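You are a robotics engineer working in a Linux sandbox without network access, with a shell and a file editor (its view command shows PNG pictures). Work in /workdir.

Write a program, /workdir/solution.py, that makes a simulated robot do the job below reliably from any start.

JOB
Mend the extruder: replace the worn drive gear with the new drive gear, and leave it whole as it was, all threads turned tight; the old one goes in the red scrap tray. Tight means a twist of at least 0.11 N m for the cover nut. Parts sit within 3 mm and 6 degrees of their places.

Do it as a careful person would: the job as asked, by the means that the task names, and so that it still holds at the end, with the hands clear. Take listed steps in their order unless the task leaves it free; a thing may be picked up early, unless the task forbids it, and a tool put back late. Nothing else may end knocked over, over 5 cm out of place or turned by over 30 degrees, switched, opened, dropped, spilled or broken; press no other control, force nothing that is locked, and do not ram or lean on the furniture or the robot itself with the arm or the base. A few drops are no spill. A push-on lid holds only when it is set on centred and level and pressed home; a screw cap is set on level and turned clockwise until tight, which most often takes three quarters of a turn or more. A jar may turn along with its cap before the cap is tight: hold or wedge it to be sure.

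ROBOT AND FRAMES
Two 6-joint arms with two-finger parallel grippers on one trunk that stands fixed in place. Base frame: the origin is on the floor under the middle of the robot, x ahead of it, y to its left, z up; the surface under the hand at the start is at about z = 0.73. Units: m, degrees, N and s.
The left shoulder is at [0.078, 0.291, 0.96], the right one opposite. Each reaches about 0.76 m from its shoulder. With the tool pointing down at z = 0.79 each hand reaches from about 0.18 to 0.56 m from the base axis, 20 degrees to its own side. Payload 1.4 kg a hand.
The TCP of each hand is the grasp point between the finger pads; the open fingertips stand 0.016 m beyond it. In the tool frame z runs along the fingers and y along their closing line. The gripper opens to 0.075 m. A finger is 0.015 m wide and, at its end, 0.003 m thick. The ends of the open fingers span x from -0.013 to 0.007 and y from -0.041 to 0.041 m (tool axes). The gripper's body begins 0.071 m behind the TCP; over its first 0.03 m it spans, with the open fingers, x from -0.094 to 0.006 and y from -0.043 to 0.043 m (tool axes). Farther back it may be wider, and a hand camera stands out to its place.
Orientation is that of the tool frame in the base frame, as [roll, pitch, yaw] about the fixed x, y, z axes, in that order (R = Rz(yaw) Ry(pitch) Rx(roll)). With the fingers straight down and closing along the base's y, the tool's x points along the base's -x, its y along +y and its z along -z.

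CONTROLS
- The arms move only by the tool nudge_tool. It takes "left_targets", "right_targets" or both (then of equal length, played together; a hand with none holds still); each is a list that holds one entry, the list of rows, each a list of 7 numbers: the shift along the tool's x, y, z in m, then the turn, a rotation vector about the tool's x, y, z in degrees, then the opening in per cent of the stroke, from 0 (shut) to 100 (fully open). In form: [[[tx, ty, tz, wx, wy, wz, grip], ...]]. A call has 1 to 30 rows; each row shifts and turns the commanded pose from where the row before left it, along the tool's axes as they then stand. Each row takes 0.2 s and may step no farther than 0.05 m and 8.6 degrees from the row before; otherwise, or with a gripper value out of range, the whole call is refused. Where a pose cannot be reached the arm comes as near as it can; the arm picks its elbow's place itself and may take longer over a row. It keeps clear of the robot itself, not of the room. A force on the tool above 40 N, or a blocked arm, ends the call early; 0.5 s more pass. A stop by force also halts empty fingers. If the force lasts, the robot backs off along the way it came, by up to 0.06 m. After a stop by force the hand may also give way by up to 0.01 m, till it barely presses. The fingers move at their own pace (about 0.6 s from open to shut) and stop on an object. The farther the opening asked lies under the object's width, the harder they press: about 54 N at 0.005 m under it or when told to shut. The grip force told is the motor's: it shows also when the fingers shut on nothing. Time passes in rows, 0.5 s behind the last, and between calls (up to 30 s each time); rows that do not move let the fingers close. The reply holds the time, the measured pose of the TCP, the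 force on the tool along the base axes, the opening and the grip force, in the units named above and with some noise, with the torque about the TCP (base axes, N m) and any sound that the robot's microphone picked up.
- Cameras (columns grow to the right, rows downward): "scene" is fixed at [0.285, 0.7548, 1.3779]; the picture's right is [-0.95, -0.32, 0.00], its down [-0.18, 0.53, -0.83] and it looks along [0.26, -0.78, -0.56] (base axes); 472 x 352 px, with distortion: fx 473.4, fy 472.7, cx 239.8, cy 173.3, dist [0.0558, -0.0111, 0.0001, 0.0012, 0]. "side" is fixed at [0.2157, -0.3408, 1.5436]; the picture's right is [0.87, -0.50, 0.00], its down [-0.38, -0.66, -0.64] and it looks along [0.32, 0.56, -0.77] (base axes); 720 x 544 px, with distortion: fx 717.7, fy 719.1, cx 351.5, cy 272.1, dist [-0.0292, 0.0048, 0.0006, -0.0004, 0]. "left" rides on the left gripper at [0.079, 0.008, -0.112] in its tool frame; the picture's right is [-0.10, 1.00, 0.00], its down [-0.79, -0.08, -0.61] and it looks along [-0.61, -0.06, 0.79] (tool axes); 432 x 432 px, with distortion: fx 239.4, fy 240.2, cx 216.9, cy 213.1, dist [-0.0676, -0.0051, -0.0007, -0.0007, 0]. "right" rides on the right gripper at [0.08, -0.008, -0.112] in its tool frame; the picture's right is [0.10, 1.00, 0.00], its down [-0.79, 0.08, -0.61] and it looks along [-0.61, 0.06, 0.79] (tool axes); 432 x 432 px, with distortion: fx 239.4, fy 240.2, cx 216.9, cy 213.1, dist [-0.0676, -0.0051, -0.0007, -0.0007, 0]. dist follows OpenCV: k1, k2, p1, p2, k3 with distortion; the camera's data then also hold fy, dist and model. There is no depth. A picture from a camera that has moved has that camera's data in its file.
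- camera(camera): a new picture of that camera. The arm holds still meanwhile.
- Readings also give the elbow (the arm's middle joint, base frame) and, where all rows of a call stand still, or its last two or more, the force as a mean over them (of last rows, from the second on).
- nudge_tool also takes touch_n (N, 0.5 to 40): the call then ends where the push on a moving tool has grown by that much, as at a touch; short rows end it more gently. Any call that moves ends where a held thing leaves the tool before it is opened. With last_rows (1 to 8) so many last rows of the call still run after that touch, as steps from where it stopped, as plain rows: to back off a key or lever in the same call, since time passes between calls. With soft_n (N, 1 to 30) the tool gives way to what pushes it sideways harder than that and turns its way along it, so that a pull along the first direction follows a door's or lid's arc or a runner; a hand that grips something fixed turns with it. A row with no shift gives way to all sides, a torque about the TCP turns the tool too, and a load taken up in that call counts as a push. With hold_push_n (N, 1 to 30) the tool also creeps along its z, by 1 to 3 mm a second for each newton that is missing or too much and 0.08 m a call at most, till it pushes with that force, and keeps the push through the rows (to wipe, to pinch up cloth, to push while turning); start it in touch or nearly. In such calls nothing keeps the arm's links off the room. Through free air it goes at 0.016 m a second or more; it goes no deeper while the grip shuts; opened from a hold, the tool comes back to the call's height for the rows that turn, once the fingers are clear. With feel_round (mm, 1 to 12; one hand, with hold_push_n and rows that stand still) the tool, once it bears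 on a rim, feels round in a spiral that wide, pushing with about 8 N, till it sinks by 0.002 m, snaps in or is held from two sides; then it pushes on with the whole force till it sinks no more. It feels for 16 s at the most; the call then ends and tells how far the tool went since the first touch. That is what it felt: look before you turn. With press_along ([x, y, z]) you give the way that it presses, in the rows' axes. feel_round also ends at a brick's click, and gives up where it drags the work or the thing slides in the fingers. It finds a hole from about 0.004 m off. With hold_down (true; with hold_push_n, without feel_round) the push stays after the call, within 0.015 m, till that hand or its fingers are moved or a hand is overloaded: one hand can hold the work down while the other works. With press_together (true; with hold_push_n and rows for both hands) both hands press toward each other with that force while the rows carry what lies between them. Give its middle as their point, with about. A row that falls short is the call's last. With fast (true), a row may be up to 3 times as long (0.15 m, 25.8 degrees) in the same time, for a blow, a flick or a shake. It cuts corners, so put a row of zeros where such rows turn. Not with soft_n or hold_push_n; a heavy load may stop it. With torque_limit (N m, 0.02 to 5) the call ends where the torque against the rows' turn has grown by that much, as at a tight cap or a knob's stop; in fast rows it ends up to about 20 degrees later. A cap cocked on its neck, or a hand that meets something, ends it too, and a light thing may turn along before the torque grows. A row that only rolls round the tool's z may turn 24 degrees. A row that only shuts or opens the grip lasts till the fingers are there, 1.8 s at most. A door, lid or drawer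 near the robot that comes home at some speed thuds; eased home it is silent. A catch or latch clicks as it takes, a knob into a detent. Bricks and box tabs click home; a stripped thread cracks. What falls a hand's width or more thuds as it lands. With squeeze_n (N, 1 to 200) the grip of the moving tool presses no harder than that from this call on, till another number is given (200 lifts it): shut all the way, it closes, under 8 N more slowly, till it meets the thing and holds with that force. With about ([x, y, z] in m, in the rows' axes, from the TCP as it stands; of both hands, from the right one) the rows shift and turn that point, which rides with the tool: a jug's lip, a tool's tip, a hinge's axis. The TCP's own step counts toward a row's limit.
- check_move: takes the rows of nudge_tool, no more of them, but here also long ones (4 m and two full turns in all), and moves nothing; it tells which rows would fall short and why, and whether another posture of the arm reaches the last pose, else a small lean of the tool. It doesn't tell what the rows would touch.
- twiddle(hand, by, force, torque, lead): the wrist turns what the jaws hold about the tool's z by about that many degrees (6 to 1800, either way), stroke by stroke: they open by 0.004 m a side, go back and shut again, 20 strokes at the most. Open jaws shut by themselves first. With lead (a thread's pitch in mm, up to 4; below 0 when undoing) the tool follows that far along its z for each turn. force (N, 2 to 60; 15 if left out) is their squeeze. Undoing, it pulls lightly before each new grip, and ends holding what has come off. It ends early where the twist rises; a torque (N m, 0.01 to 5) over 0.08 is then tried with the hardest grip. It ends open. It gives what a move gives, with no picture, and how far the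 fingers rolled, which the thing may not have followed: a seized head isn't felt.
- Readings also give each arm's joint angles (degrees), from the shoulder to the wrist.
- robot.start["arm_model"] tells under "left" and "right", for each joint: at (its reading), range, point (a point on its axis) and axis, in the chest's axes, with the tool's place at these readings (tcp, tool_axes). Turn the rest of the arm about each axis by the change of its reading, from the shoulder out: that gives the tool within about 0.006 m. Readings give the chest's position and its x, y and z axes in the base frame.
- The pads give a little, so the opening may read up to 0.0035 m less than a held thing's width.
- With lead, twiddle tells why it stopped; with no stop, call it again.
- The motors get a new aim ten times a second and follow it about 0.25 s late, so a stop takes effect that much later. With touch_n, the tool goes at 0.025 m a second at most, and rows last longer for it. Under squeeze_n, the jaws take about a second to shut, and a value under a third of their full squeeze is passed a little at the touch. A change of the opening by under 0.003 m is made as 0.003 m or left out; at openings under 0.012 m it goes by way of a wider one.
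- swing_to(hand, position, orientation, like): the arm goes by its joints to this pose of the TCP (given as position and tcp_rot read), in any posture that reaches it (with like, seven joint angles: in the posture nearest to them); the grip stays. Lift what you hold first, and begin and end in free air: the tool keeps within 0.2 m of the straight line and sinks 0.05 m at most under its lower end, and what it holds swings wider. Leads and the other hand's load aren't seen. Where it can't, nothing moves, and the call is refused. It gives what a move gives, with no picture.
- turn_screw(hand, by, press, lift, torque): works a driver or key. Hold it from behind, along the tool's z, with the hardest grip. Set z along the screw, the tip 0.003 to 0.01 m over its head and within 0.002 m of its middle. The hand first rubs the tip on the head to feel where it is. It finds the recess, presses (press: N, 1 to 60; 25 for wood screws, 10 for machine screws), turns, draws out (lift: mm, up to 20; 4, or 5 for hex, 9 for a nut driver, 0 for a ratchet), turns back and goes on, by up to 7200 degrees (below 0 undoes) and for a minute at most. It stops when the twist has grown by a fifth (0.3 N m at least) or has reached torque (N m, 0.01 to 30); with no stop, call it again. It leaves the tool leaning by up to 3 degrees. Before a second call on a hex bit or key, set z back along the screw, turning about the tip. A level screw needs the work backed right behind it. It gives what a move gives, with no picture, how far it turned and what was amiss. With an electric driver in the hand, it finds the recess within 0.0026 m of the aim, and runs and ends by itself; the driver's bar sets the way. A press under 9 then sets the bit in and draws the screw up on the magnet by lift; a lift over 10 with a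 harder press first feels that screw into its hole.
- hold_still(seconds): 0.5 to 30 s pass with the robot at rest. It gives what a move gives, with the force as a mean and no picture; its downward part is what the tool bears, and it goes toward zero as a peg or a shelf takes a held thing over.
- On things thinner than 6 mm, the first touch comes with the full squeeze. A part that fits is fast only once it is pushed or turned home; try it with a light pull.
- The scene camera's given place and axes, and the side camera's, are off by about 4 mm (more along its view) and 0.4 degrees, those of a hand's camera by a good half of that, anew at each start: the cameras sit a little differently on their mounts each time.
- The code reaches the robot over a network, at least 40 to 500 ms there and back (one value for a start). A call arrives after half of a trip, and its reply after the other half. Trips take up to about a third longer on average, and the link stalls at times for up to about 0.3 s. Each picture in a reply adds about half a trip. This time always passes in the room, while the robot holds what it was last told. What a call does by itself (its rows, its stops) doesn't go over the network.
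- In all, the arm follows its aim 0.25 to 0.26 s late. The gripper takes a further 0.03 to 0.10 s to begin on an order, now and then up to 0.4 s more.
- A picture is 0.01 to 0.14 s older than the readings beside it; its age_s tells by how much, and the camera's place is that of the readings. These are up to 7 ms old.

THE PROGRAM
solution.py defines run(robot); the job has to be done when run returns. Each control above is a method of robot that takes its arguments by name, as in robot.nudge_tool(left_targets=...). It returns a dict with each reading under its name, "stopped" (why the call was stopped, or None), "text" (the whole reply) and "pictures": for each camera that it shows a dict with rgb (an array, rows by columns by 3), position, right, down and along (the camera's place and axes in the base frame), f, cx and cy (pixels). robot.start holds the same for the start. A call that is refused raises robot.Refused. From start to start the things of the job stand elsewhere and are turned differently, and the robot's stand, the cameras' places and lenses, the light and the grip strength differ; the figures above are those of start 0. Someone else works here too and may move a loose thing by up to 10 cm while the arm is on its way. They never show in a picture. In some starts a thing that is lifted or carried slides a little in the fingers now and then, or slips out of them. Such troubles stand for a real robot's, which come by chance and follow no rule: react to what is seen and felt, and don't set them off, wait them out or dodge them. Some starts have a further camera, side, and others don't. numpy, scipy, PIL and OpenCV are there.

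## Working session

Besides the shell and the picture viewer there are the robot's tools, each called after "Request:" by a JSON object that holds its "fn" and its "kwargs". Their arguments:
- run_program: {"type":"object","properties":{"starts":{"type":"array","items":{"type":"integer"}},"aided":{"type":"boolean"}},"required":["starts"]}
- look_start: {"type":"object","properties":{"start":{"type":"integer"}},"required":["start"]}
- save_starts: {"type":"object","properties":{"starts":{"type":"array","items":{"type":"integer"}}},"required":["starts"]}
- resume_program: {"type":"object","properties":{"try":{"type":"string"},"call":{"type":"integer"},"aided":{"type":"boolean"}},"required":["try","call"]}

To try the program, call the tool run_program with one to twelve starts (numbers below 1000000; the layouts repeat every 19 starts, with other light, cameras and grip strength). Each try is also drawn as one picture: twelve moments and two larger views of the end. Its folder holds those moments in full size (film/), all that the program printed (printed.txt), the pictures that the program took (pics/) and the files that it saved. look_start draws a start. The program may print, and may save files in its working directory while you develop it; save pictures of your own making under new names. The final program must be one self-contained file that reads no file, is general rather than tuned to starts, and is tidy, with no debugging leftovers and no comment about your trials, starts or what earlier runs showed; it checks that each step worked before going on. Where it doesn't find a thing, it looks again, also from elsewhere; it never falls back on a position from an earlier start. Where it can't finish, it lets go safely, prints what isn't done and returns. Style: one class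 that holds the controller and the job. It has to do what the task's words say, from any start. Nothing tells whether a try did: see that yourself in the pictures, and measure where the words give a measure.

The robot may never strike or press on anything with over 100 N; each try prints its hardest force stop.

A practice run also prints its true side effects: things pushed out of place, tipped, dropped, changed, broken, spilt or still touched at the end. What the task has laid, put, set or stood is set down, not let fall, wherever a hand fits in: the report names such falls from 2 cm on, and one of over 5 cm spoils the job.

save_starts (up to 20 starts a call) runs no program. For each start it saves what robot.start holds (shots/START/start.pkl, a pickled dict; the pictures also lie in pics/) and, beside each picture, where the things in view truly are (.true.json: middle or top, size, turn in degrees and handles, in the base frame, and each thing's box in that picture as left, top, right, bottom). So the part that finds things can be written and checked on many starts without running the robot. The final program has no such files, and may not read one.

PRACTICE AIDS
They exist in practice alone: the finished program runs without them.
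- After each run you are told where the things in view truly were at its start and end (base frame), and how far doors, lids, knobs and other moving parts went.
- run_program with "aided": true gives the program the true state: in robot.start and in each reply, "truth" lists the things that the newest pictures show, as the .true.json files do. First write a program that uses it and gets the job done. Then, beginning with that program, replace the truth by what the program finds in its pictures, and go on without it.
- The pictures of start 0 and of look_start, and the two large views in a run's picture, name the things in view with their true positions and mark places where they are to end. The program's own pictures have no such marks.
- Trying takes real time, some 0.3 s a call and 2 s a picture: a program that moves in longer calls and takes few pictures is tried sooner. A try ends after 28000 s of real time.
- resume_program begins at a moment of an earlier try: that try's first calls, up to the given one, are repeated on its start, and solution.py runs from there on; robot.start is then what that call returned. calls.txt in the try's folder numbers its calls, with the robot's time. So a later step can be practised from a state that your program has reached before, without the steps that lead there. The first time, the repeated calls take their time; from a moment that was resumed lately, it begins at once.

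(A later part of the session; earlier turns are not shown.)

```bash
cd /workdir; wc mender.py; sed -n 1,480p mender.py
```

```text
 1407  9452 78015 mender.py
"""Replaces the extruder's worn drive gear, with the left arm and the camera on its hand.

Poses are 4 x 4 matrices, lengths millimetres. The extruder's own frame lies on the motor shaft, at the
cover's underside, with y along the cover. A part's own frame lies in the middle of its underside.
"""
from itertools import chain, product
from types import SimpleNamespace

import cv2
import numpy as np
from scipy.optimize import least_squares
from scipy.spatial import ConvexHull
from scipy.spatial.transform import Rotation


def frame(rotation=np.eye(3), place=(0, 0, 0)):
    pose = np.eye(4)
    pose[:3, :3], pose[:3, 3] = rotation, place
    return pose


def shift(x, y, z):
    return frame(place=(x, y, z))


def up(z):
    return shift(0, 0, z)


def turn(vector):
    return Rotation.from_rotvec(vector).as_matrix()


def unturn(rotation):
    return Rotation.from_matrix(rotation).as_rotvec()


def spin(degrees, axis=2):
    return frame(turn(np.eye(3)[axis] * np.radians(degrees)))


def inv(pose):
    return frame(pose[:3, :3].T, -pose[:3, :3].T @ pose[:3, 3])


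def carry(pose, points):
    return np.asarray(points) @ pose[:3, :3].T + pose[:3, 3]


def square(matrix):
    """The rotation nearest to a rounded one."""
    u, _, v = np.linalg.svd(matrix)
    return u @ v


def bump(pose, step):
    return pose @ frame(turn(step[3:]), step[:3])


def gap(a, b):
    """The shift and the rotation vector that lead from pose b to pose a."""
    return np.r_[a[:3, 3] - b[:3, 3], unturn(a[:3, :3] @ b[:3, :3].T)]


def bridge(pose, step):
    """The pose that lies such a gap away."""
    return frame(turn(step[3:]) @ pose[:3, :3], pose[:3, 3] + step[:3])


def yaw_of(pose):
    """The heading of a part, or of the hand: the y axis of either is level."""
    return np.degrees(np.arctan2(-pose[0, 1], pose[1, 1]))


def tilt_of(pose):
    return np.degrees(np.arccos(np.clip(pose[2, 2], -1, 1)))


def level(pose):
    return frame(place=pose[:3, 3]) @ spin(yaw_of(pose))


def hand(yaw, lean=20):
    """The tool with its fingertips under a grasp point, leaning back. At 20 degrees the fingers' wedge points down."""
    back = 15.5 * np.sin(np.radians(lean)) - 2 * np.cos(np.radians(lean))
    return spin(yaw) @ shift(-back, 0, 0) @ spin(-lean, 1) @ frame(np.diag([-1.0, 1, -1]))


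def box(middle, size):
    return 'box', np.array(middle, float), np.array(size) / 2


def drum(x, y, foot, top, radius, kind='drum'):
    return kind, np.array([x, y, (foot + top) / 2]), np.array([radius, radius, (top - foot) / 2])


# The extruder and what it stands on.
BODY = [box((0, 0, -20), (46.8, 88.5, 6)), drum(0, 0, -17, 21, 2.5)] + [
    shape for y in (-35, 35) for shape in (drum(0, y, -17, 0, 6.95), drum(0, y, 0, 13.6, 2.5))]
FILAMENT_PATH = [drum(0, -16.5, -11, -5.1, 6.7)] + [
    shape for k in (-1, 1) for shape in (box((k * 19.9, -13.6, -10), (8, 10, 14)), box((k * 28.3, -13.6, -9), (8.8, 5.4, 5.4)))]
GEAR = [drum(0, 0, 0, 16, 7.5), drum(0, 0, 15.99, 16, 2.8), drum(0, 0, 0, 0.01, 2.8)]
COVER = [box((0, 0, 4), (44, 90, 8))] + [drum(0, y, 7.99, 8, radius) for y, radius in ((-35, 3.2), (0, 3.75), (35, 3.2))]
NUT = [drum(0, 0, 0, 14, 11.5, 'ribbed')]
WHEEL = [drum(0, 0, 0, 13, 15.2, 'ribbed')]
MOTOR = box((0, 0, -42), (60, 60, 38))
BULK = box((0, 0, -17), (68, 92, 88))
BOARD = box((10, 0, -65.5), (240, 560, 9))
BOARD_Z, TABLE_Z, TRAVEL_Z = -61, -70, 72
TABLE_IN_BASE = 730
THREAD_LENGTH, THREAD_TURN, TIGHT = 4.5, 2170, 0.3
LOST_MOTION = 5.3  # degrees of a stroke that the nut doesn't follow

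# Hue from and to, saturation from and to.
COLOURS = {'blue': (200, 245, 0.4, 1), 'orange': (14, 42, 0.56, 1), 'brass': (33, 62, 0.56, 1), 'red': (-14, 11, 0.5, 1),
           'steel': (0, 360, 0, 0.3), 'dull steel': (0, 360, 0, 0.5)}

# The arm and its hand.
JOINTS = [0, 1, 3, 4, 5, 6]
DITHER = np.radians([0.42, 1.0, -1.0, 0.85, 0.5, 0.7])
STIFFNESS = np.array([75, 75, 75, 14, 10, 10]) * 1e3
FINGER_EDGES = [[(7, 2.44, 15), (7, 7.42, -12.84), (7, 22.94, -50)],
                [(-4.45, 0.09, 14), (-16.72, 0.05, 0), (-40.6, 1.76, -26)],
                [(7, 1, 13.9), (7, 2.2, 13.9)]]
FINGER_SECTIONS = [[(7, 0, 15), (7, 2.6, 15), (-3, 0, 16), (-3, 2.6, 16)],
                   [(7, 0, -13), (7, 7.5, -13), (-29, 0, -13), (-29, 7.5, -13)],
                   [(7, 0, -62), (7, 27, -56), (-75, 0, -62), (-75, 24, -62)]]
PALM = box((-44, 0, -110), (102, 130, 102))
CAMERA = box((80, 8, -118), (44, 44, 44))


class ExtruderRepair:
    """Moves the soft arm by what the hand camera sees. A lost part raises LookupError, a dead end RuntimeError."""

    def __init__(self, robot):
        self.robot = robot
        self.last = start = robot.start
        chest = frame(square(np.array(start['chest axes']).T), np.array(start['chest position']) * 1e3)
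        model = start['arm_model']['left']
        axes = np.array(model['axis'])[JOINTS] @ chest[:3, :3].T
        self.arm = SimpleNamespace(
            zero=np.radians(model['at'])[JOINTS], limits=np.radians(model['range'])[JOINTS].T,
            points=carry(chest, np.array(model['point'])[JOINTS] * 1e3), axes=axes / np.linalg.norm(axes, axis=1)[:, None],
            tool=chest @ frame(square(np.array(model['tool_axes']).T), np.array(model['tcp']) * 1e3))
        self.aim = {side: self.read(side) for side in ('left', 'right')}
        self.opening = 75.0
        self.offsets = np.zeros(6)  # true joint angles less the read ones
        self.fingers = np.eye(4)  # the true TCP in the frame of the modelled one
        self.rest = np.zeros(6)  # the gap that these two left at the last look
        self.doubt = 0.5  # how far the next resting pose may correct the aim, which a stop leaves unsure
        self.given_mount = inv(self.read()) @ self.camera_pose(start['pictures']['left'])
        self.mount = self.find_mount(start['pictures']['left'])
        self.fixed_cameras = [name for name in ('scene', 'side') if name in start['pictures']]
        self.extruder = self.tray = self.holding = None
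        self.path_shapes = []

        def part(name, shapes, width, colour, hold, seat, pin, yaws=(), place='seat'):
            """hold: the TCP over its underside. pin: the top of its pin. yaws: the hand's at its seat.

            place is one of seat, hand, loose, tray and lost; rise is its height over the seat while on its pin.
            """
            return SimpleNamespace(name=name, shapes=shapes, width=width, colour=colour, hold=hold, seat=seat, yaws=yaws,
                                   entry=pin - seat[2, 3], place=place, rise=0.0, pose=None, held=None, trust=0,
                                   grounded=False, sized=False, doubted=False, mirages=[], spot=None, quality=0)

        self.wheel = part('feed wheel', WHEEL, 30, 'blue', 19.5, up(12), 21.5, (-55, 55, -125, 125))
        self.nuts = [part(f'cover nut {k + 1}', NUT, 23, 'steel', 20, shift(0, y, 8), 14.5) for k, y in enumerate((35, -35))]
        self.cover = part('cover', COVER, 44, 'orange', 17.8, up(0), 21.5, (-90, 90))
        self.worn = part('worn gear', GEAR, 15, 'dull steel', 25.5, up(-17), 21.5, (-90, 90))
        self.gear = part('new gear', GEAR, 15, 'brass', 25.5, up(-17), 21.5, (-90, 90), 'lost')
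        self.parts = [self.gear, self.worn, self.cover, *self.nuts, self.wheel]
        self.steps = ([('survey', None)] + [('take_off', p) for p in (self.wheel, *self.nuts, self.cover)]
                      + [('scrap', self.worn)] + [('put_on', p) for p in (self.gear, self.cover, *self.nuts, self.wheel)])

    # ------------------------------------------------------------------ kinematics

    def read(self, side='left'):
        rotation = Rotation.from_euler('xyz', self.last[side + '_tcp_rot'], degrees=True).as_matrix()
        return frame(rotation, np.array(self.last[side + '_position']) * 1e3)

    def forward(self, angles):
        """The tool's pose and Jacobian."""
        pose, points, axes = np.eye(4), [], []
        for point, axis, rotation in zip(self.arm.points, self.arm.axes, turn(self.arm.axes * (angles - self.arm.zero)[:, None])):
            points.append(carry(pose, point))
            axes.append(pose[:3, :3] @ axis)
            pose = pose @ frame(rotation, point - rotation @ point)
        pose = pose @ self.arm.tool
        return pose, np.vstack([np.cross(axes, pose[:3, 3] - points).T, np.transpose(axes)])

    def fk(self, angles):
        return self.forward(angles)[0]

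    def ik(self, pose):
        way = pose[:2, 3] - self.arm.points[0, :2]
        angles = np.radians([-self.heading(way), 40, 70, 50, 90, 0])
        scale = np.array([1e-3] * 3 + [1] * 3)
        for _ in range(40):
            now, jacobian = self.forward(angles)
            error, jacobian = gap(pose, now) * scale, jacobian * scale[:, None]
            if np.abs(error).max() < 1e-6:
                break
            step = np.linalg.solve(jacobian.T @ jacobian + 1e-5 * np.eye(6), jacobian.T @ error)
            angles = angles + step * min(1, 0.4 / np.abs(step).max())
        return angles

    @staticmethod
    def heading(way):
        return np.degrees(np.arctan2(way[1], way[0]))

    def reaches(self, pose, spare=22):
        """Whether the arm gets there, with the elbow bent by spare degrees at least."""
        pose = pose @ inv(self.fingers)
        angles = self.ik(pose)
        low, high = self.arm.limits + self.offsets + np.radians([[4], [-4]])
        return (np.abs(gap(pose, self.fk(angles))).max() < 0.01 and angles[2] > np.radians(spare)
                and (angles > low).all() and (angles < high).all())

    def tool(self, angles=None):
        """Where the tool truly is, now or at these read joint angles."""
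        angles = self.ik(self.read()) if angles is None else angles
        return bridge(self.fk(angles + self.offsets) @ self.fingers, self.rest)

    # ------------------------------------------------------------------ moving

    def order(self, pose, push=0.0, dither=0.0):
        """The command that brings the tool to pose and has it push straight down there with so many newtons."""
        angles = self.ik(bridge(pose, -self.rest) @ inv(self.fingers))
        yielding = -push * self.forward(angles)[1][2] / STIFFNESS
        low, high = self.arm.limits + np.radians([[2], [-2]])
        return self.fk(np.clip(angles - self.offsets + yielding + DITHER * dither, low, high))

    def send(self, commands, side='left', **options):
        """Plays commanded poses, a row each; a number is a row that sets the opening. False where it was stopped."""
        for first in range(0, len(commands), 30):
            rows, aim = [], self.aim[side]
            for command in commands[first:first + 30]:
                if np.isscalar(command):
                    self.opening, command = float(np.clip(command, 0, 75)), aim
                step = inv(aim) @ command
                slide, twist = step[:3, 3].round(1), np.degrees(unturn(step[:3, :3])).round(2)
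                aim = aim @ frame(turn(np.radians(twist)), slide)
                rows.append([*map(float, (slide / 1e3).round(4)), *map(float, twist), self.opening / 0.75])
            fast = any(np.linalg.norm(row[:3]) > 0.0499 or np.linalg.norm(row[3:6]) > 8.55 for row in rows)
            self.last = self.robot.nudge_tool(**{side + '_targets': [rows]}, **options, **({'fast': True} if fast else {}))
            stopped = self.last['stopped'] or 'out of reach' in self.last['text']
            self.aim[side], self.doubt = (self.read(side), 1.0) if stopped else (aim, self.doubt)
            if self.holding and ('left the tool' in self.last['text'] or not self.grips(self.holding)):
                self.lose(self.holding, self.tool() @ self.holding.held)
            if stopped:
                return False
        return True

    def lose(self, part, pose):
        part.place, part.pose, part.grounded, self.holding = 'lost', pose, False, None
        raise LookupError(f'the {part.name} is not where it should be')

    def grips(self, part):
        return -4 < self.last['left_width'] * 1e3 - part.width < 2

    def line(self, a, b, step=25.0):
        """Poses from a to b, step apart."""
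        way = gap(b, a)
        count = int(np.ceil(max(np.linalg.norm(way[:3]) / step, np.degrees(np.linalg.norm(way[3:])) / 7.5, 1)))
        return [bridge(a, way * t) for t in np.linspace(0, 1, count + 1)[1:]]

    def shaken(self, pose, push=0.0, rows=10, size=1.0):
        """A fading dither about the pose, which leaves no joint stuck to one side."""
        return [self.order(pose, push, size * (1 - k / rows) * (-1) ** k) for k in range(rows + 1)]

    def settle(self, pose, before=()):
        """Goes to a pose in free air. False where it was stopped."""
        commands = list(before) or self.line(self.aim['left'], self.order(pose), 12)
        if not self.send(commands + self.shaken(pose)):
            return False
        miss = np.clip(gap(self.read(), self.aim['left']), -15 * self.doubt, 15 * self.doubt)
        self.aim['left'] = bridge(self.aim['left'], self.doubt * miss)
        self.doubt = max(0.15, self.doubt / (1 + self.doubt))
        return True

    def glide(self, pose, step=2.0, push=0.0):
        """Creeps along a straight line, under dither so that the tool gives way to what guides it."""
        path = self.line(self.tool(), pose, step)
        commands = [self.order(p, push * (k + 1) / len(path), 0.7 * (-1) ** (len(path) - k)) for k, p in enumerate(path)]
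        self.send(commands + self.shaken(pose, push, 6, 0.7))

    def raised(self, pose):
        """The pose over this one that is clear of all things."""
        height = TRAVEL_Z + (TABLE_IN_BASE - TABLE_Z if self.extruder is None else self.extruder[2, 3])
        return up(max(height - pose[2, 3], 0)) @ pose

    def route(self, pose, opening):
        """The commands that rise over everything, cross, and come down on pose."""
        start = self.tool()
        if np.hypot(*gap(pose, start)[:2]) < 12 and np.linalg.norm(gap(pose, start)[3:]) < 0.15:
            a, b = (up(max(start[2, 3], pose[2, 3]) - p[2, 3]) @ p for p in (start, pose))
        else:
            self.rest = np.zeros(6)
            start = self.tool()
            a, b = self.raised(start), self.raised(pose)
        first, final = self.ik(a), self.ik(b)
        count = int(np.ceil(max(np.linalg.norm(gap(a, b)[:3]) / 35, np.degrees(np.abs(final - first)).max() / 12, 1)))
        across = [frame(self.fk(first + (final - first) * t)[:3, :3], a[:3, 3] + (b - a)[:3, 3] * t)
                  for t in np.linspace(0, 1, count + 1)[1:]]
        commands = self.line(self.aim['left'], self.order(start), 30)[:-1]
        commands += [self.order(p) for p in self.line(start, a, 18) + [a] + across + [b]]
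        commands += [] if opening is None else [opening]
        return commands + [self.order(p) for p in self.line(b, pose, 15)]

    def travel(self, pose, opening=None, exactly=True):
        for _ in range(3):
            commands = self.route(pose, opening)
            if self.settle(pose, commands) if exactly else self.send(commands):
                return
        raise RuntimeError('the arm does not get through')

    def park_right_arm(self):
        rest = shift(270, -360, 960) @ hand(0, 0)
        self.send(self.line(self.aim['right'], rest, 40), 'right')

    # ------------------------------------------------------------------ outlines in pictures

    @staticmethod
    def camera_pose(picture):
        return frame(square(np.array([picture['right'], picture['down'], picture['along']]).T), np.array(picture['position']) * 1e3)

    @staticmethod
    def project(picture, points):
        k1, k2, p1, p2, k3 = picture.get('dist', np.zeros(5))
        depth = np.maximum(points[..., 2], 0.1)
        x, y = points[..., 0] / depth, points[..., 1] / depth
        r = np.minimum(x * x + y * y, 2.5)
        d = 1 + r * (k1 + r * (k2 + r * k3))
        return np.stack([picture['f'] * (x * d + 2 * p1 * x * y + p2 * (r + 2 * x * x)) + picture['cx'],
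                         picture.get('fy', picture['f']) * (y * d + p1 * (r + 2 * y * y) + 2 * p2 * x * y) + picture['cy']], -1)

    @staticmethod
    def rays(picture, pixels):
        lens = np.array([[picture['f'], 0, picture['cx']], [0, picture.get('fy', picture['f']), picture['cy']], [0, 0, 1]])
        flat = cv2.undistortPoints(np.asarray(pixels, float).reshape(-1, 1, 2), lens, np.array(picture.get('dist', np.zeros(5)), float))
        return np.c_[flat.reshape(-1, 2), np.ones(len(flat))]

    def on_plane(self, picture, pixels, height):
        """Where the pixels' rays meet a level plane."""
        eye = picture['eye']
        rays = self.rays(picture, pixels) @ eye[:3, :3].T
        return eye[:3, 3] + rays * ((height - eye[2, 3]) / np.minimum(rays[:, 2], -0.05))[:, None]

    @staticmethod
    def outline(shape, eye, step):
        """Points on the edges that a shape shows to the eye, and the edges' directions there."""
        kind, middle, half = shape
        if kind == 'edge':
            way = half - middle
            count = max(3, int(np.linalg.norm(way) / step))
            return middle + way * np.linspace(0.08, 0.92, count)[:, None], np.tile(way / np.linalg.norm(way), (count, 1))
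        eye, points, ways = eye - middle, [], []

        def straight(base, axis, trim):
            along = np.linspace(-1, 1, max(2, int(2 * half[axis] / step))) * max(half[axis] - trim, half[axis] * 0.3)
            points.append(base + np.outer(along, np.eye(3)[axis]))
            ways.append(np.tile(np.eye(3)[axis], (len(along), 1)))

        if kind == 'box':
            for a in range(3):
                for signs in ((1, 1), (1, -1), (-1, 1), (-1, -1)):
                    corner = np.insert(np.array(signs, float), a, 0)
                    if (eye * corner > half).any():
                        straight(corner * half, a, 1.8)
        else:
            count = 72 if kind == 'ribbed' else max(12, int(2 * np.pi * half[0] / step))
            angle = (np.arange(count) + 0.5) * 2 * np.pi / count
            out = np.c_[np.cos(angle), np.sin(angle), 0 * angle]
            depth = 0.052 * half[0] * (kind == 'ribbed')
            radius = half[0] - depth * (1.45 - np.cos(12 * angle))
            along = np.cross([0, 0, 1], out) * radius[:, None] - out * (8 * depth * np.sin(12 * angle))[:, None]
            for k in (-1, 1):
                seen = (out @ eye > half[0] + 0.3 * np.hypot(*eye[:2]) * (depth > 0)) | (eye[2] * k > half[2])
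                points.append((out * radius[:, None] + [0, 0, k * half[2]])[seen])
                ways.append((along / np.linalg.norm(along, axis=1)[:, None])[seen])
                side = np.arctan2(eye[1], eye[0]) + k * np.arccos(min(1, half[0] / np.hypot(*eye[:2])))
                out_side = np.array([np.cos(side), np.sin(side), 0])
                straight(out_side * (out @ out_side * radius).max() if depth else out_side * half[0], 2, 1)
        return np.vstack(points) + middle, np.vstack(ways)

    @staticmethod
    def hides(shape, eye, points, grow):
        """Which points lie behind a shape, seen from the eye."""
        kind, middle, half = shape
        if kind == 'edge':
            return np.zeros(len(points), bool)
        ways = np.where(np.abs(points - eye) < 1e-9, 1e-9, points - eye)
        if kind == 'hull':
            slope = ways @ middle.T
            cross = (grow - middle @ eye - half) / np.where(np.abs(slope) < 1e-9, 1e-9, slope)
            enter, leave = np.where(slope < 0, cross, -9).max(1), np.where(slope >= 0, cross, 9).min(1)
        else:
            eye, half = eye - middle, half + grow
            near, far = np.sort([(-half - eye) / ways, (half - eye) / ways], axis=0)
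            enter, leave = near.max(1), far.min(1)
            if kind != 'box':
                a, b = (ways[:, :2] ** 2).sum(1), ways[:, :2] @ eye[:2]
                root = b * b - a * (eye[:2] @ eye[:2] - half[0] ** 2)
                enter = np.maximum((-b - np.sqrt(np.abs(root))) / a, near[:, 2])
                leave = np.where(root > 0, np.minimum((-b + np.sqrt(np.abs(root))) / a, far[:, 2]), -1)
        return (enter < leave) & (leave > 0) & (enter < 0.999 - 2.5 * grow / np.linalg.norm(ways, axis=1))

    @staticmethod
    def finger_corners(width):
        return [(np.array(a + b) + [0, width / 2, 0]) * [1, k, 1] for k in (-1, 1) for a, b in zip(FINGER_SECTIONS, FINGER_SECTIONS[1:])]

    def hidden(self, things, points, grow=1.0):
        """Which points lie behind any of the things: pairs of a pose and shapes, all in the camera's frame."""
        behind = np.zeros(len(points), bool)
        for pose, shapes in things:
            for shape in shapes:
                behind |= self.hides(shape, inv(pose)[:3, 3], carry(inv(pose), points), grow)
        return behind

    def visible_edges(self, pose, shapes, things, step):
        eye = inv(pose)[:3, 3]
        outlines = [self.outline(shape, eye, step) for shape in shapes]
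        points, ways = (np.vstack(x) for x in zip(*outlines))
        owner = np.repeat(np.arange(len(shapes)), [len(o[0]) for o in outlines])
        seen = ~self.hidden(things, carry(pose, points))
        for k, shape in enumerate(shapes):
            seen &= ~(self.hides(shape, eye, points, 0.5) & (owner != k))
        return points[seen], ways[seen]

    def edges_in_picture(self, picture, pose, points, ways):
        """The points' pixels, the unit normals of their edges, and which of them lie in the picture."""
        points = carry(pose, points)
        pixels = self.project(picture, points)
        along = self.project(picture, points + ways @ pose[:3, :3].T * 0.1) - pixels
        normals = along[:, ::-1] * [1, -1] / (np.linalg.norm(along, axis=1)[:, None] + 1e-12)
        inside = (pixels > 3).all(1) & (pixels < np.array(picture['rgb'].shape[1::-1]) - 4).all(1)
        return pixels, normals, inside & (points[:, 2] > 20) & ((points[:, :2] ** 2).sum(1) < 2.4 * points[:, 2] ** 2)

    @staticmethod
    def nearest_edges(picture, pixels, normals, reach):
        """The picture's edge across each pixel and its weight. Its exact place is found in linear light."""
        steps = np.arange(-reach - 1.5, reach + 1.51, 0.5)
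        image, profiles = picture['rgb'].astype(np.float32), []
        for aside in (-1, 0, 1):
            grid = (pixels[:, None] + normals[:, None] * steps[:, None] + normals[:, None, ::-1] * [-aside, aside]).astype(np.float32)
            profiles.append(cv2.remap(image, grid[..., 0], grid[..., 1], cv2.INTER_CUBIC, borderMode=cv2.BORDER_REPLICATE))
        profile, askew = np.mean(profiles, 0), np.linalg.norm(profiles[2] - profiles[0], axis=2)[:, 2:-2]
        steps, rows = steps[2:-2], np.arange(len(pixels))
        slope = np.linalg.norm(profile[:, 4:] - profile[:, :-4], axis=2)
        peak = (slope[:, 1:-1] >= slope[:, :-2]) & (slope[:, 1:-1] > slope[:, 2:])
        score = peak * np.minimum(slope[:, 1:-1], 60) * np.exp(-(steps[1:-1] / reach) ** 2)
        best = score.argmax(1) + 1
        weight = np.minimum(slope[rows, best], 60) / 60 * (peak.any(1) & (slope[rows, best] > np.maximum(10, 1.1 * askew[rows, best])))
        slope = np.linalg.norm(profile[:, 4:] ** 2 - profile[:, :-4] ** 2, axis=2)
        best = np.clip(best + np.argmax([slope[rows, best + k] for k in (-1, 0, 1)], 0) - 1, 1, len(steps) - 2)
        a, b, c = (slope[rows, best + k] for k in (-1, 0, 1))
        across = steps[best] + np.clip(0.25 * (a - c) / np.minimum(a - 2 * b + c, -1e-6), -0.4, 0.4)
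        return pixels + normals * across[:, None], weight

    def slide_to_match(self, picture, pose, shapes, things, reach):
        """Shifts a pose across the view by up to reach pixels, to where its outline meets most edges."""
        if 'edges' not in picture:
            image = cv2.GaussianBlur(picture['rgb'].astype(np.float32), (0, 0), 0.8)
            dx, dy = cv2.Sobel(image, cv2.CV_32F, 1, 0) / 4, cv2.Sobel(image, cv2.CV_32F, 0, 1) / 4
            slopes = [np.linalg.norm(dx * np.cos(a) + dy * np.sin(a), axis=2) for a in np.arange(8) * np.pi / 8]
            picture['edges'] = [cv2.GaussianBlur(np.clip(slopes[k] - slopes[k - 4], 0, 40), (0, 0), 1.0) for k in range(8)]
        points, ways = self.visible_edges(pose, shapes, things, 2)
        pixels, normals, inside = self.edges_in_picture(picture, pose, points, ways)
        if not inside.any():
            return pose
        maps = [np.pad(edges, reach, constant_values=8) for edges in picture['edges']]
        kinds = np.round(np.arctan2(normals[inside, 1], normals[inside, 0]) * 8 / np.pi).astype(int) % 8
        score = sum(maps[k][y:y + 2 * reach + 1, x:x + 2 * reach + 1] for (x, y), k in zip(pixels[inside].round().astype(int), kinds))
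        best = np.array(np.unravel_index(score.argmax(), score.shape))[::-1] - reach
        middle = carry(pose, points[inside]).mean(0)
        ray = self.rays(picture, self.project(picture, middle) + best)[0]
        return frame(place=ray * np.linalg.norm(middle) / np.linalg.norm(ray) - middle) @ pose

    def fit(self, picture, pose, shapes, things, freedom, expected=None, reaches=(4, 3, 2, 2, 2), step=1.5):
        """Fits a pose in the camera's frame to the picture's edges. Returns it, and the share of its outline that fits.
```

```bash
cd /workdir; kill -- -$(cat /tmp/bash_jobs.1000/e84a7c505120/pid); cat w7.py; sed -n 480,860p mender.py | cut -c1-200 | head -c 27000
```

```text
"re-run loose matches of the logged runs with the present code"
from lg import *
import harness,sys,time
from multiprocessing import Pool
NAMES=harness.NAMES
def one(run):
    out=[]
    try: P=pics(run)
    except Exception as x: return out
    for p in P:
        F=[f for f in p.get('fits',[]) if f[0]=='loose']
        if not F or 'eye' not in p: continue
        j=ck(run,p['n']);harness.upgrade(j);T,sh,q=F[0][1:]
        kind=sh[0][0];r=sh[0][2][0]
        part=j.cover if kind=='box' else j.gear if kind=='drum' else j.wheel if r>13 else min(j.nuts,key=lambda n:1e9 if n.pose is None else np.linalg.norm(n.pose[:3,3]-(p['eye']@T)[:3,3]))
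        part.place='lost';part.shapes=sh if kind!='box' else sh+COVER[1:]
        t=time.time();pose,q2=j.match(p,part,p['eye']@T,14,3);t=time.time()-t
        c=[t for t in p['truth'] or [] if t['name']==NAMES.get(part.name,'cover nut')]
        d=min([np.linalg.norm(np.array(t['centre'][:2])*1e3-(p['eye']@T)[:2,3]) for t in c] or [999])
        out.append((part.name[:9],d<28,q,q2,np.linalg.norm(pose[:3,3]-(p['eye']@T)[:3,3]),run,p['n'],t))
    return out
if __name__=='__main__':
    R=sum(Pool(6).map(one,[d.split('/')[-1] for d in glob.glob('runs/03[01]_*')]),[])
    for name in sorted({r[0] for r in R}):
        for pos in (True,False):
            X=sorted([r for r in R if r[0]==name and r[1]==pos],key=lambda r:r[3] if pos else -r[3])
            if X: print(name,pos,len(X),'median %.2f t%.2f'%(np.median([r[3] for r in X]),np.mean([r[7] for r in X])),[f'{r[5][2:3]}{r[5][9:]}:{r[6]} {r[2]:.2f}>{r[3]:.2f} d{r[4]:.0f}' for r in X[:7]])
    print([f'{r[5]}:{r[6]} {r[2]:.2f}>{r[3]:.2f} d{r[4]:.0f}' for r in R if r[1] and r[4]>3.5])
        """Fits a pose in the camera's frame to the picture's edges. Returns it, and the share of its outline that fits.

        freedom is how far it is likely to lie from the expected pose: mm along its axes, then degrees about them.
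        """
        expected = pose if expected is None else expected
        offset = inv(expected) @ pose
        state = np.r_[offset[:3, 3], unturn(offset[:3, :3])]
        stiffness = 1 / np.r_[freedom[:3], np.radians(freedom[3:])] ** 2
        for reach in reaches:
            points, ways = self.visible_edges(pose, shapes, things, step)
            if len(points) < 6:
                return pose, 0.0
            pixels, normals, inside = self.edges_in_picture(picture, pose, points, ways)
            found, weight = self.nearest_edges(picture, pixels, normals, reach)
            weight, scale = weight * inside, max(0.5, reach * 0.3)

            def misses(x):
                return ((self.project(picture, carry(bump(expected, x), points)) - found) * normals).sum(1)

            for _ in range(3):
                miss = misses(state)
                jacobian = np.array([misses(state + d) - miss for d in np.eye(6) * 1e-5]).T * 1e5
                robust = weight / (1 + (miss / scale) ** 2) ** 2 / scale ** 2
                state = state - np.linalg.solve(jacobian.T @ (jacobian * robust[:, None]) + np.diag(stiffness),
                                                jacobian.T @ (robust * miss) + stiffness * state)
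            pose = bump(expected, state)
        return pose, ((np.abs(misses(state)) < 0.8) & (weight > 0)).sum() / max(inside.sum(), 20)

    def fit_part(self, picture, pose, part, things, freedom, expected=None):
        """Like fit, from several starts, since one rib or edge is easily taken for the next."""
        expected, kind = pose if expected is None else expected, part.shapes[0][0]
        others = {'ribbed': [spin(phase) for phase in (7.5, 15, -7.5)], 'box': [shift(0, y, 0) for y in (-7, -3, 3, 7)]}
        fits = (self.fit(picture, pose @ other, part.shapes, things, freedom, expected, (3, 2, 2, 2), 1.0)
                for other in [np.eye(4)] + others.get(kind, []))
        return max(fits, key=lambda result: result[1])

    def find_mount(self, picture):
        """Where the camera truly sits on the hand, from the outline of the fingers."""
        width = self.last['left_width'] * 1e3
        lines = [(np.array(corners) + [0, width / 2, 0]) * [1, k, 1] for k in (-1, 1) for corners in FINGER_EDGES]
        shapes = [('edge', a, b) for corners in lines for a, b in zip(corners, corners[1:])]
        starts = [self.slide_to_match(picture, up(z) @ inv(self.given_mount), shapes, [], 12) for z in (-4, 0, 4)]
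        fits = [self.fit(picture, pose, shapes, [], (10, 10, 10, 0.12, 0.12, 0.12), None, (5, 3, 2, 2), 2) for pose in starts]
        return inv(max(fits, key=lambda result: result[1])[0])

    def own_shapes(self):
        """The hand, and what it holds, as things in its camera's way."""
        hulls = [ConvexHull(corners).equations for corners in self.finger_corners(self.last['left_width'] * 1e3)]
        load = [(inv(self.mount) @ self.holding.held, self.holding.shapes[:1])] if self.holding else []
        return [(inv(self.mount), [('hull', h[:, :3], h[:, 3]) for h in hulls] + [PALM])], load

    def snap(self, picture=None):
        """A picture of the hand camera, with its true pose (eye) and what of the hand and its load is in the way."""
        picture = picture or self.robot.camera(camera='left')['pictures']['left']
        picture['joints'] = self.ik(self.camera_pose(picture) @ inv(self.given_mount))
        picture['eye'] = self.tool(picture['joints']) @ self.mount
        if self.holding:
            self.follow_load(picture, self.holding)
        picture['hand'], picture['load'] = self.own_shapes()
        return picture

    def snap_fixed(self, name, picture=None):
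        picture = picture or self.robot.camera(camera=name)['pictures'][name]
        picture.update(eye=self.camera_pose(picture), hand=[], load=[])
        return picture

    def shows(self, picture, points):
        """Which points of the room a picture shows."""
        seen, things = carry(inv(picture['eye']), points), picture['hand'] + picture['load']
        things += [] if self.extruder is None else [(inv(picture['eye']) @ self.extruder, [BULK])]
        pixels = self.project(picture, seen)
        inside = (seen[:, 2] > 20) & (pixels > 3).all(1) & (pixels < np.array(picture['rgb'].shape[1::-1]) - 4).all(1)
        return inside & ~self.hidden(things, seen, 3)

    def overviews(self, point, radius):
        """Pictures of the table round a point: from the hand, each of what is yet unseen, then from the fixed cameras."""
        if not self.holding and self.opening < 75:
            self.travel(self.raised(self.tool()), 75, False)
        grid = np.array([(x, y, 0) for x in np.linspace(-2, 2, 17) for y in np.linspace(-2, 2, 17)])
        ground, wanted = (*point[:2], TABLE_IN_BASE + 20) + grid * radius, 1 / (1 + np.linalg.norm(grid, axis=1) ** 6)
        centre = shift(*point[:2], TABLE_IN_BASE + 170) @ spin(self.heading(point[:2] - self.arm.points[0, :2]))
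        picture, views = dict(self.robot.start['pictures']['left']), []
        picture['hand'], picture['load'] = self.own_shapes()
        for ahead, aside, yaw, lean in product((-240, -160, -80, 0, 60), (-140, -70, 0, 70, 140), (-50, 0, 50), (0, 15, 30)):
            pose = centre @ shift(ahead, aside, 0) @ hand(yaw, lean)
            if pose[0, 3] > 200 and self.reaches(pose, 30):
                picture['eye'] = pose @ self.mount
                rays = picture['eye'][:3, 3] - ground
                views.append((pose, self.shows(picture, ground) * rays[:, 2] / np.linalg.norm(rays, axis=1) ** 1.5))
        for _ in range(min(4, len(views))):
            pose, shown = views.pop(np.argmax([shown @ wanted for _, shown in views]))
            wanted = np.where(shown > 0, 0.1, 1) * wanted
            self.travel(pose, None if self.holding else 75, False)
            yield self.snap()
        for name in self.fixed_cameras:
            yield self.snap_fixed(name)

    def follow_load(self, picture, part):
        """Refines where the part sits in the fingers. Along the view one picture tells little, so that is averaged."""
        old, fingers = inv(self.mount) @ part.held, self.own_shapes()[0]
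        play = (2, 2, 1) if part is self.cover else (0.1, 0.1, 20)
        new, part.quality = self.fit_part(picture, old, part, fingers, (3, 3, 3, *play))
        if part.quality < 0.62:
            moved = self.slide_to_match(picture, old, part.shapes, fingers, 16)
            moved, quality = self.fit_part(picture, moved, part, fingers, (6, 6, 6, 6, 6, play[2]), old)
            if quality > part.quality + 0.1:
                new, part.quality = moved, quality
        if part.quality < 0.4:
            return
        before, after = carry(old, part.shapes[0][1]), carry(new, part.shapes[0][1])
        ray = before / np.linalg.norm(before)
        along = ray * (ray @ (after - before))
        part.trust = 1 if np.linalg.norm(after - before - along) > 0.8 else part.trust + 1
        part.held = self.mount @ frame(place=-along * (1 - 1 / part.trust)) @ new

    def rescale(self, part, farther):
        """Learns how large the held part looks, given that it is so much farther from the camera than it seemed."""
        middle = part.shapes[0][1]
        ray = carry(part.held, middle) - self.mount[:3, 3]
        share = np.clip(farther, -4, 4) / np.linalg.norm(ray)
        part.shapes = [(kind, at + (at - middle) * share, half * (1 + share)) for kind, at, half in part.shapes]
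        part.held = frame(place=ray * share) @ part.held

    # ------------------------------------------------------------------ finding things

    @staticmethod
    def colour_mask(picture, colour):
        if colour not in picture:
            image = cv2.GaussianBlur(picture['rgb'].astype(np.float32) / 255, (0, 0), 0.6)
            hue, saturation, value = cv2.split(cv2.cvtColor(image, cv2.COLOR_RGB2HSV))
            low, high, least, most = COLOURS[colour]
            picture[colour] = ((hue - low) % 360 < high - low) & (saturation >= least) & (saturation <= most) & (value > 0.12)
        return picture[colour]

    def blobs(self, picture, colour, height):
        """Patches of a colour, laid on a level plane: their middle, their area as seen face on, and their pixels."""
        count, labels, stats, middles = cv2.connectedComponentsWithStats(self.colour_mask(picture, colour).astype(np.uint8))
        for k in range(1, count):
            if stats[k, 4] >= 4:
                middle = self.on_plane(picture, middles[k], height)[0]
                depth = carry(inv(picture['eye']), middle)
                area = stats[k, 4] * (depth[2] / picture['f']) ** 2 * depth[2] / np.linalg.norm(depth)
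                yield middle, area, np.argwhere(labels == k)[:, ::-1]

    def in_reach(self, point):
        return np.hypot(*(point[:2] - self.arm.points[0, :2])) < 720 and 150 < point[0] < 650 and point[1] < 550

    def spot_extruder(self, picture):
        """Guesses of the extruder's pose, best first: a blue wheel in the middle of an orange bar."""
        height = TABLE_IN_BASE - TABLE_Z
        orange = self.colour_mask(picture, 'orange').astype(np.float32)
        grid = np.array([(x, y, 5) for x in range(-40, 41, 4) for y in range(-60, 61, 4)], float)
        bar, beside = (np.abs(grid[:, :2]) < (22, 45)).all(1), (np.abs(grid[:, :2]) > (26, 50)).any(1)
        guesses = []
        for middle, area, _ in self.blobs(picture, 'blue', height + 19):
            if 350 < area < 1500 and self.in_reach(middle):
                poses = [shift(*middle[:2], height) @ spin(yaw) for yaw in range(-90, 90, 3)]
                pixels = self.project(picture, np.array([carry(inv(picture['eye']) @ pose, grid) for pose in poses])).astype(np.float32)
                seen = cv2.remap(orange, pixels[..., 0], pixels[..., 1], cv2.INTER_LINEAR)
                scores = seen[:, bar].mean(1) - seen[:, beside].mean(1)
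                guesses.append((scores.max(), poses[scores.argmax()]))
        return [pose for score, pose in sorted(guesses, key=lambda guess: -guess[0]) if score > 0.1]

    def seated(self, pose, parts):
        """Those of the parts that sit on the extruder, as things in the way."""
        return [(pose @ part.seat @ up(part.rise), part.shapes[:1]) for part in parts if part.place == 'seat']

    def measure_extruder(self, picture, reach, freedom):
        """The extruder's pose in the camera's frame and the fit's quality. The cover has play, so the body counts."""
        expected = inv(picture['eye']) @ self.extruder
        things, body, covered = picture['hand'] + picture['load'], BODY + self.path_shapes, self.cover.place == 'seat'
        gears = [drum(0, 0, -17, -1, 7.4) for part in (self.gear, self.worn) if part.place == 'seat']
        shapes, on_top = (COVER[:1] + BODY[:1], [*self.nuts, self.wheel]) if covered else (body + gears, [])
        starts = expected, self.slide_to_match(picture, expected, shapes, things + self.seated(expected, on_top), reach)
        fits = (self.fit(picture, pose, shapes, things + self.seated(pose, on_top), freedom, expected) for pose in starts)
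        pose, quality = max(fits, key=lambda result: result[1])
        if covered and self.path_shapes:
            things += self.seated(pose, self.parts)
            pose = self.fit(picture, pose, body, things, (0.8, 0.8, 0.03, 0.03, 0.03, 0.8), None, (3, 2.5, 2, 2), 1)[0]
        return pose, quality

    def sight(self, tilt):
        """Takes a picture, and corrects the tool's pose by where it shows the extruder, if it does: returns both."""
        self.rest = self.rest * [1, 1, 1, 0, 0, 1]
        for reach, freedom in ((12, (2, 2, 1.5, tilt, tilt, 1)), (30, (10, 10, 10, 2, 2, 4))):
            picture = self.snap()
            pose, quality = self.measure_extruder(picture, reach, freedom)
            if quality > 0.4:
                picture['eye'] = self.extruder @ inv(pose)
                self.rest = np.zeros(6)
                self.rest = gap(picture['eye'] @ inv(self.mount), self.tool(picture['joints']))
                break
        return picture, quality > 0.4

    def look(self):
        """Corrects the tool's pose in free air."""
        if not self.sight(0.2)[1]:
            self.find_extruder()
            raise LookupError('the extruder was out of sight')

    def find_extruder(self):
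        """Looks for the extruder again, from farther off."""
        for picture in self.overviews(self.extruder[:3, 3] - (70, 0, 0), 90):
            pose, quality = self.measure_extruder(picture, 100, (20, 20, 5, 1, 1, 8))
            if quality > 0.45:
                place = level(picture['eye'] @ pose)
                if np.hypot(*gap(place, self.extruder)[:2]) > 10:
                    self.extruder = up(self.extruder[2, 3] - place[2, 3]) @ place
                return
        raise RuntimeError('the extruder is not to be found')

    def align(self, target, tolerance):
        """Goes to target(), and looks and corrects till the tool is there."""
        for _ in range(3):
            self.settle(target())
            self.look()
            error = gap(self.tool(), target())
            if np.hypot(*error[:2]) < tolerance and abs(error[2]) < 2.5:
                return

    def over_extruder(self, point, margin=0):
        return (np.abs(carry(inv(self.extruder), point)[:2]) < np.array([24, 45]) + margin).all()

    def over_tray(self, point):
        return self.tray is not None and (np.abs(carry(inv(self.tray.pose), point)[:2]) < self.tray.half).all()

    def floor_at(self, point):
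        """The height of the board, or of the table beside it."""
        on_board = (np.abs(carry(inv(self.extruder), point) - BOARD[1]) < BOARD[2])[:2].all()
        return self.extruder[2, 3] + (BOARD_Z if on_board else TABLE_Z)

    def under(self, point):
        """Where a part would come to rest below a point."""
        if self.over_extruder(point):
            return np.r_[point[:2], self.extruder[2, 3] + (8 if self.cover.place == 'seat' else -17)]
        return np.r_[point[:2], self.floor_at(point) + 4 * self.over_tray(point)]

    def standing(self, but=None):
        """All that is known to stand on the table: pairs of a pose and shapes."""
        things = [(self.extruder, BODY + self.path_shapes + [MOTOR])] + self.seated(self.extruder, self.parts)
        things += [(self.tray.pose, self.tray.walls)] if self.tray else []
        return things + [(part.pose, part.shapes[:1]) for part in self.parts if part.place == 'loose' and part is not but]

    def spot_tray(self, picture):
        """The tray as the picture shows it, or None."""
        floor = self.extruder[2, 3] + BOARD_Z
        patches = sorted((patch for patch in self.blobs(picture, 'red', floor + 11) if patch[1] > 200 and self.in_reach(patch[0])),
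                         key=lambda patch: -patch[1])
        if not patches:
            return None
        pixels = np.vstack([pixels for middle, _, pixels in patches if np.linalg.norm(middle - patches[0][0]) < 90])
        hull = cv2.convexHull(pixels.astype(np.float32))
        rim, foot = (self.on_plane(picture, hull, floor + z)[:, :2].astype(np.float32) for z in (22, 0))
        area, outline = cv2.intersectConvexConvex(cv2.convexHull(rim), cv2.convexHull(foot))
        if not 4500 < area < 11000:
            return None
        middle, (length, width), yaw = cv2.minAreaRect(outline)
        walls = [wall for k in (-1, 1) for wall in (box((k * (length / 2 - 3), 0, 11), (6, width, 22)),
                                                   box((0, k * (width / 2 - 3), 11), (length, 6, 22)))]
        tray = SimpleNamespace(pose=shift(*middle, floor) @ spin(yaw), half=np.array([length, width]) / 2, walls=walls)
        rim = np.array([(*(tray.half + 5) * side, 22) for side in product(np.linspace(-1, 1, 5), repeat=2)])
        tray.whole = bool(picture['hand']) and self.shows(picture, carry(tray.pose, rim)).all()
        return tray

    def find_tray(self, pictures=()):
        """Updates the tray's place, from a view of the whole of it if one can be had. Returns the picture."""
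        for _ in range(3):
            views = self.overviews(self.tray.pose[:3, 3], 90) if self.tray else chain(pictures, self.overviews(self.extruder[:3, 3], 250))
            tray, picture = next(((tray, picture) for picture in views for tray in [self.spot_tray(picture)] if tray), (None, None))
            if tray is None:
                raise RuntimeError('the scrap tray is not to be found')
            self.tray = tray
            if tray.whole:
                break
        return picture

    def sees_scrap(self, picture):
        """Whether something dark, as large as a gear, lies amid the tray's red."""
        grid = np.array([(x, y, 14) for x in np.arange(-60, 61, 1.5) for y in np.arange(-60, 61, 1.5)])
        points = carry(inv(picture['eye']) @ self.tray.pose, grid)
        pixels = self.project(picture, points).astype(np.float32)
        dark = (~self.colour_mask(picture, 'red') & (picture['rgb'].max(2) < 150)).astype(np.float32)
        seen = cv2.remap(dark, pixels[None, :, 0], pixels[None, :, 1], cv2.INTER_NEAREST)[0] > 0
        inside = (np.abs(grid[:, :2]) < self.tray.half - 7).all(1) & ~self.hidden(picture['hand'], points, 2)
        return (seen & inside).sum() * 1.5 ** 2 > 70

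    def spot_coloured(self, picture, part):
        """Points where patches of the part's colour lie about, the likeliest first."""
        size, places = np.prod(2 * part.shapes[0][2][1:]) * (1.5 if part is not self.cover else 4), []
        for middle, area, pixels in self.blobs(picture, part.colour, self.extruder[2, 3] + BOARD_Z + 5):
            if 0.15 * size < area < 2.5 * size and self.in_reach(middle):
                top = self.on_plane(picture, pixels.mean(0), self.under(self.extruder[:3, 3])[2] + 7)[0]
                behind = self.hidden([(inv(picture['eye']) @ self.extruder, [BULK])], carry(inv(picture['eye']), middle)[None], 4)[0]
                place = top if self.over_extruder(top) else self.on_plane(picture, pixels.mean(0), self.floor_at(middle) + 7)[0]
                places.append((abs(np.log(area / size)) + 2 * behind, self.under(place)))
        return [point for _, point in sorted(places, key=lambda place: place[0])]

    def spot_steel(self, picture, part):
        """The same for a part that has no colour of its own: its outline is tried all over the table."""
        others = [pose[:3, 3] for pose, shapes in self.standing(part) if len(shapes) == 1]
        matches, places = [], []
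        for point in (self.under(np.array([x, y, 0.0])) for x in range(165, 650, 30) for y in range(-285, 550, 30)):
            seen = carry(inv(picture['eye']), point)
            if self.in_reach(point) and seen[2] < picture['f'] * 1.8 and (np.abs(seen[:2]) < 0.85 * seen[2]).all():
                matches.append(self.match(picture, part, shift(*point), int(18 * picture['f'] / seen[2]), 1))
        for pose, quality in sorted(matches, key=lambda match: -match[1]):
            if quality > 0.45 and all(np.hypot(*(pose[:3, 3] - other)[:2]) > 16 for other in others + places):
                places.append(self.under(pose[:3, 3]))
        return places

    def match(self, picture, part, guess, reach, lift):
        """Fits a thing that lies free, up to reach pixels from a guess; lift is how well its height is known."""
        eye, middle = picture['eye'], part.shapes[0][1]
        near = [(inv(eye) @ pose, shapes) for pose, shapes in self.standing(part) if np.hypot(*(pose - guess)[:2, 3]) < 160]
        things = picture['hand'] + picture['load'] + near
        pose = self.slide_to_match(picture, inv(eye) @ guess, part.shapes, things, reach)
        place = self.on_plane(picture, self.project(picture, carry(pose, middle)), carry(guess, middle)[2])[0]
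        guess = frame(place=place - carry(guess, middle)) @ guess
        axes, tilt = np.abs(guess[:3, :3].T), 4 if part is self.cover else 0.3
        freedom = np.r_[axes @ (10, 10, lift), (axes @ (tilt, tilt, 20))[:2], 20]
        pose, quality = self.fit_part(picture, inv(eye) @ guess, part, things, freedom)
        points, ways = self.visible_edges(pose, part.shapes, [], 2)
        shown = self.edges_in_picture(picture, pose, points, ways)[2] & ~self.hidden(things, carry(pose, points))
        quality *= min(1, shown.mean() / 0.6) * self.colour_match(picture, part, pose, things)
        pose = eye @ pose
        return (pose if part.shapes[0][0] == 'box' else pose @ spin(-yaw_of(inv(guess) @ pose))), quality

    def pixels_of(self, picture, points):
        """Rows and columns of those points, in the camera's frame, that lie in the picture."""
        pixels = self.project(picture, points).round().astype(int)
        return tuple(pixels[((pixels >= 0) & (pixels < picture['rgb'].shape[1::-1])).all(1)].T[::-1])

    def colour_match(self, picture, part, pose, things):
        """How well a part shows its colour, from 0 to 1. Steel mirrors what is round it, so there it counts little."""
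        middle, half = part.shapes[0][1:]
        points = carry(pose, middle + half * list(product(np.linspace(-0.6, 0.6, 4), repeat=3)))
        seen = self.colour_mask(picture, part.colour)[self.pixels_of(picture, points[~self.hidden(things, points)])]
        share = min(1, 4 * seen.sum() / max(len(seen), 12))
        return 0.8 + 0.2 * share if 'steel' in part.colour else share

    def upside_down(self, picture, part):
        """Whether a nut or the wheel lies the other way than its pose says. Only their underside has a bore."""
        pose, (_, middle, half) = inv(picture['eye']) @ part.pose, part.shapes[0]
        top, angles = inv(pose)[2, 3] > middle[2], np.arange(24) * np.pi / 12
        rings = (np.c_[share * np.cos(angles), share * np.sin(angles), np.full(24, 1 if top else -1)] for share in (0.08, 0.55))
        centre, ring = (picture['rgb'][self.pixels_of(picture, carry(pose, middle + half * ring))].mean() for ring in rings)
        return top == (centre < 0.6 * ring)

    def measure_loose(self, picture, part, guesses, reach, lift, least=0.42):
        """Updates the pose of a part that lies free, from the best of the guesses. False where none fits."""
        pose, part.quality = max((self.match(picture, part, guess, reach, lift) for guess in guesses), key=lambda match: match[1])
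        found = part.quality > least and sum(np.linalg.norm(pose[:2, 3] - place) < 8 for place in part.mirages) < 2
        if found:
            part.pose = pose
        return found

    def inspect(self, part, point):
        """Looks closely for a part near a point, and at how it lies. False where it isn't there."""
        views = (self.plan_grasp(point + (0, 0, part.hold + height), part.width + 18, part, room=8) for height in (28, 60, 100))
        view = next((view for view in views if view is not None), None)
        if view is None:
            return False
        self.travel(view, part.width + 18, False)
        picture, (_, middle, half) = self.snap(), part.shapes[0]
        if part is self.cover:
            stances = [spin(yaw_of(part.pose) + yaw) for yaw in range(-90, 90, 10)]
        else:
            stances = [np.eye(4)] + [up(half[0]) @ spin(yaw) @ spin(90, 1) @ up(-middle[2]) for yaw in range(0, 180, 15)]
        guesses = [shift(*point) @ stance for stance in stances]
        seat = self.extruder @ part.seat
        if self.over_extruder(point, 10):
            guesses += [seat @ up(rise) for rise in np.linspace(0, part.entry, 4)]
            guesses += [seat @ up(part.entry) @ spin(tilt, axis) for tilt in (-12, 12) for axis in (0, 1)]
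        if not self.measure_loose(picture, part, guesses, 26, 3, 0.55):
            return False
        if (part is self.wheel or part in self.nuts) and self.upside_down(picture, part):
            part.pose = part.pose @ up(2 * middle[2]) @ spin(180, 1)
        off = inv(seat) @ part.pose
        highest = part.entry + 2 if part is self.wheel or part in self.nuts else 4
        on_pin = np.hypot(*off[:2, 3]) < 3.5 and -4 < off[2, 3] < highest and tilt_of(off) < 8
        part.place, part.grounded = 'seat' if on_pin else 'loose', False
```

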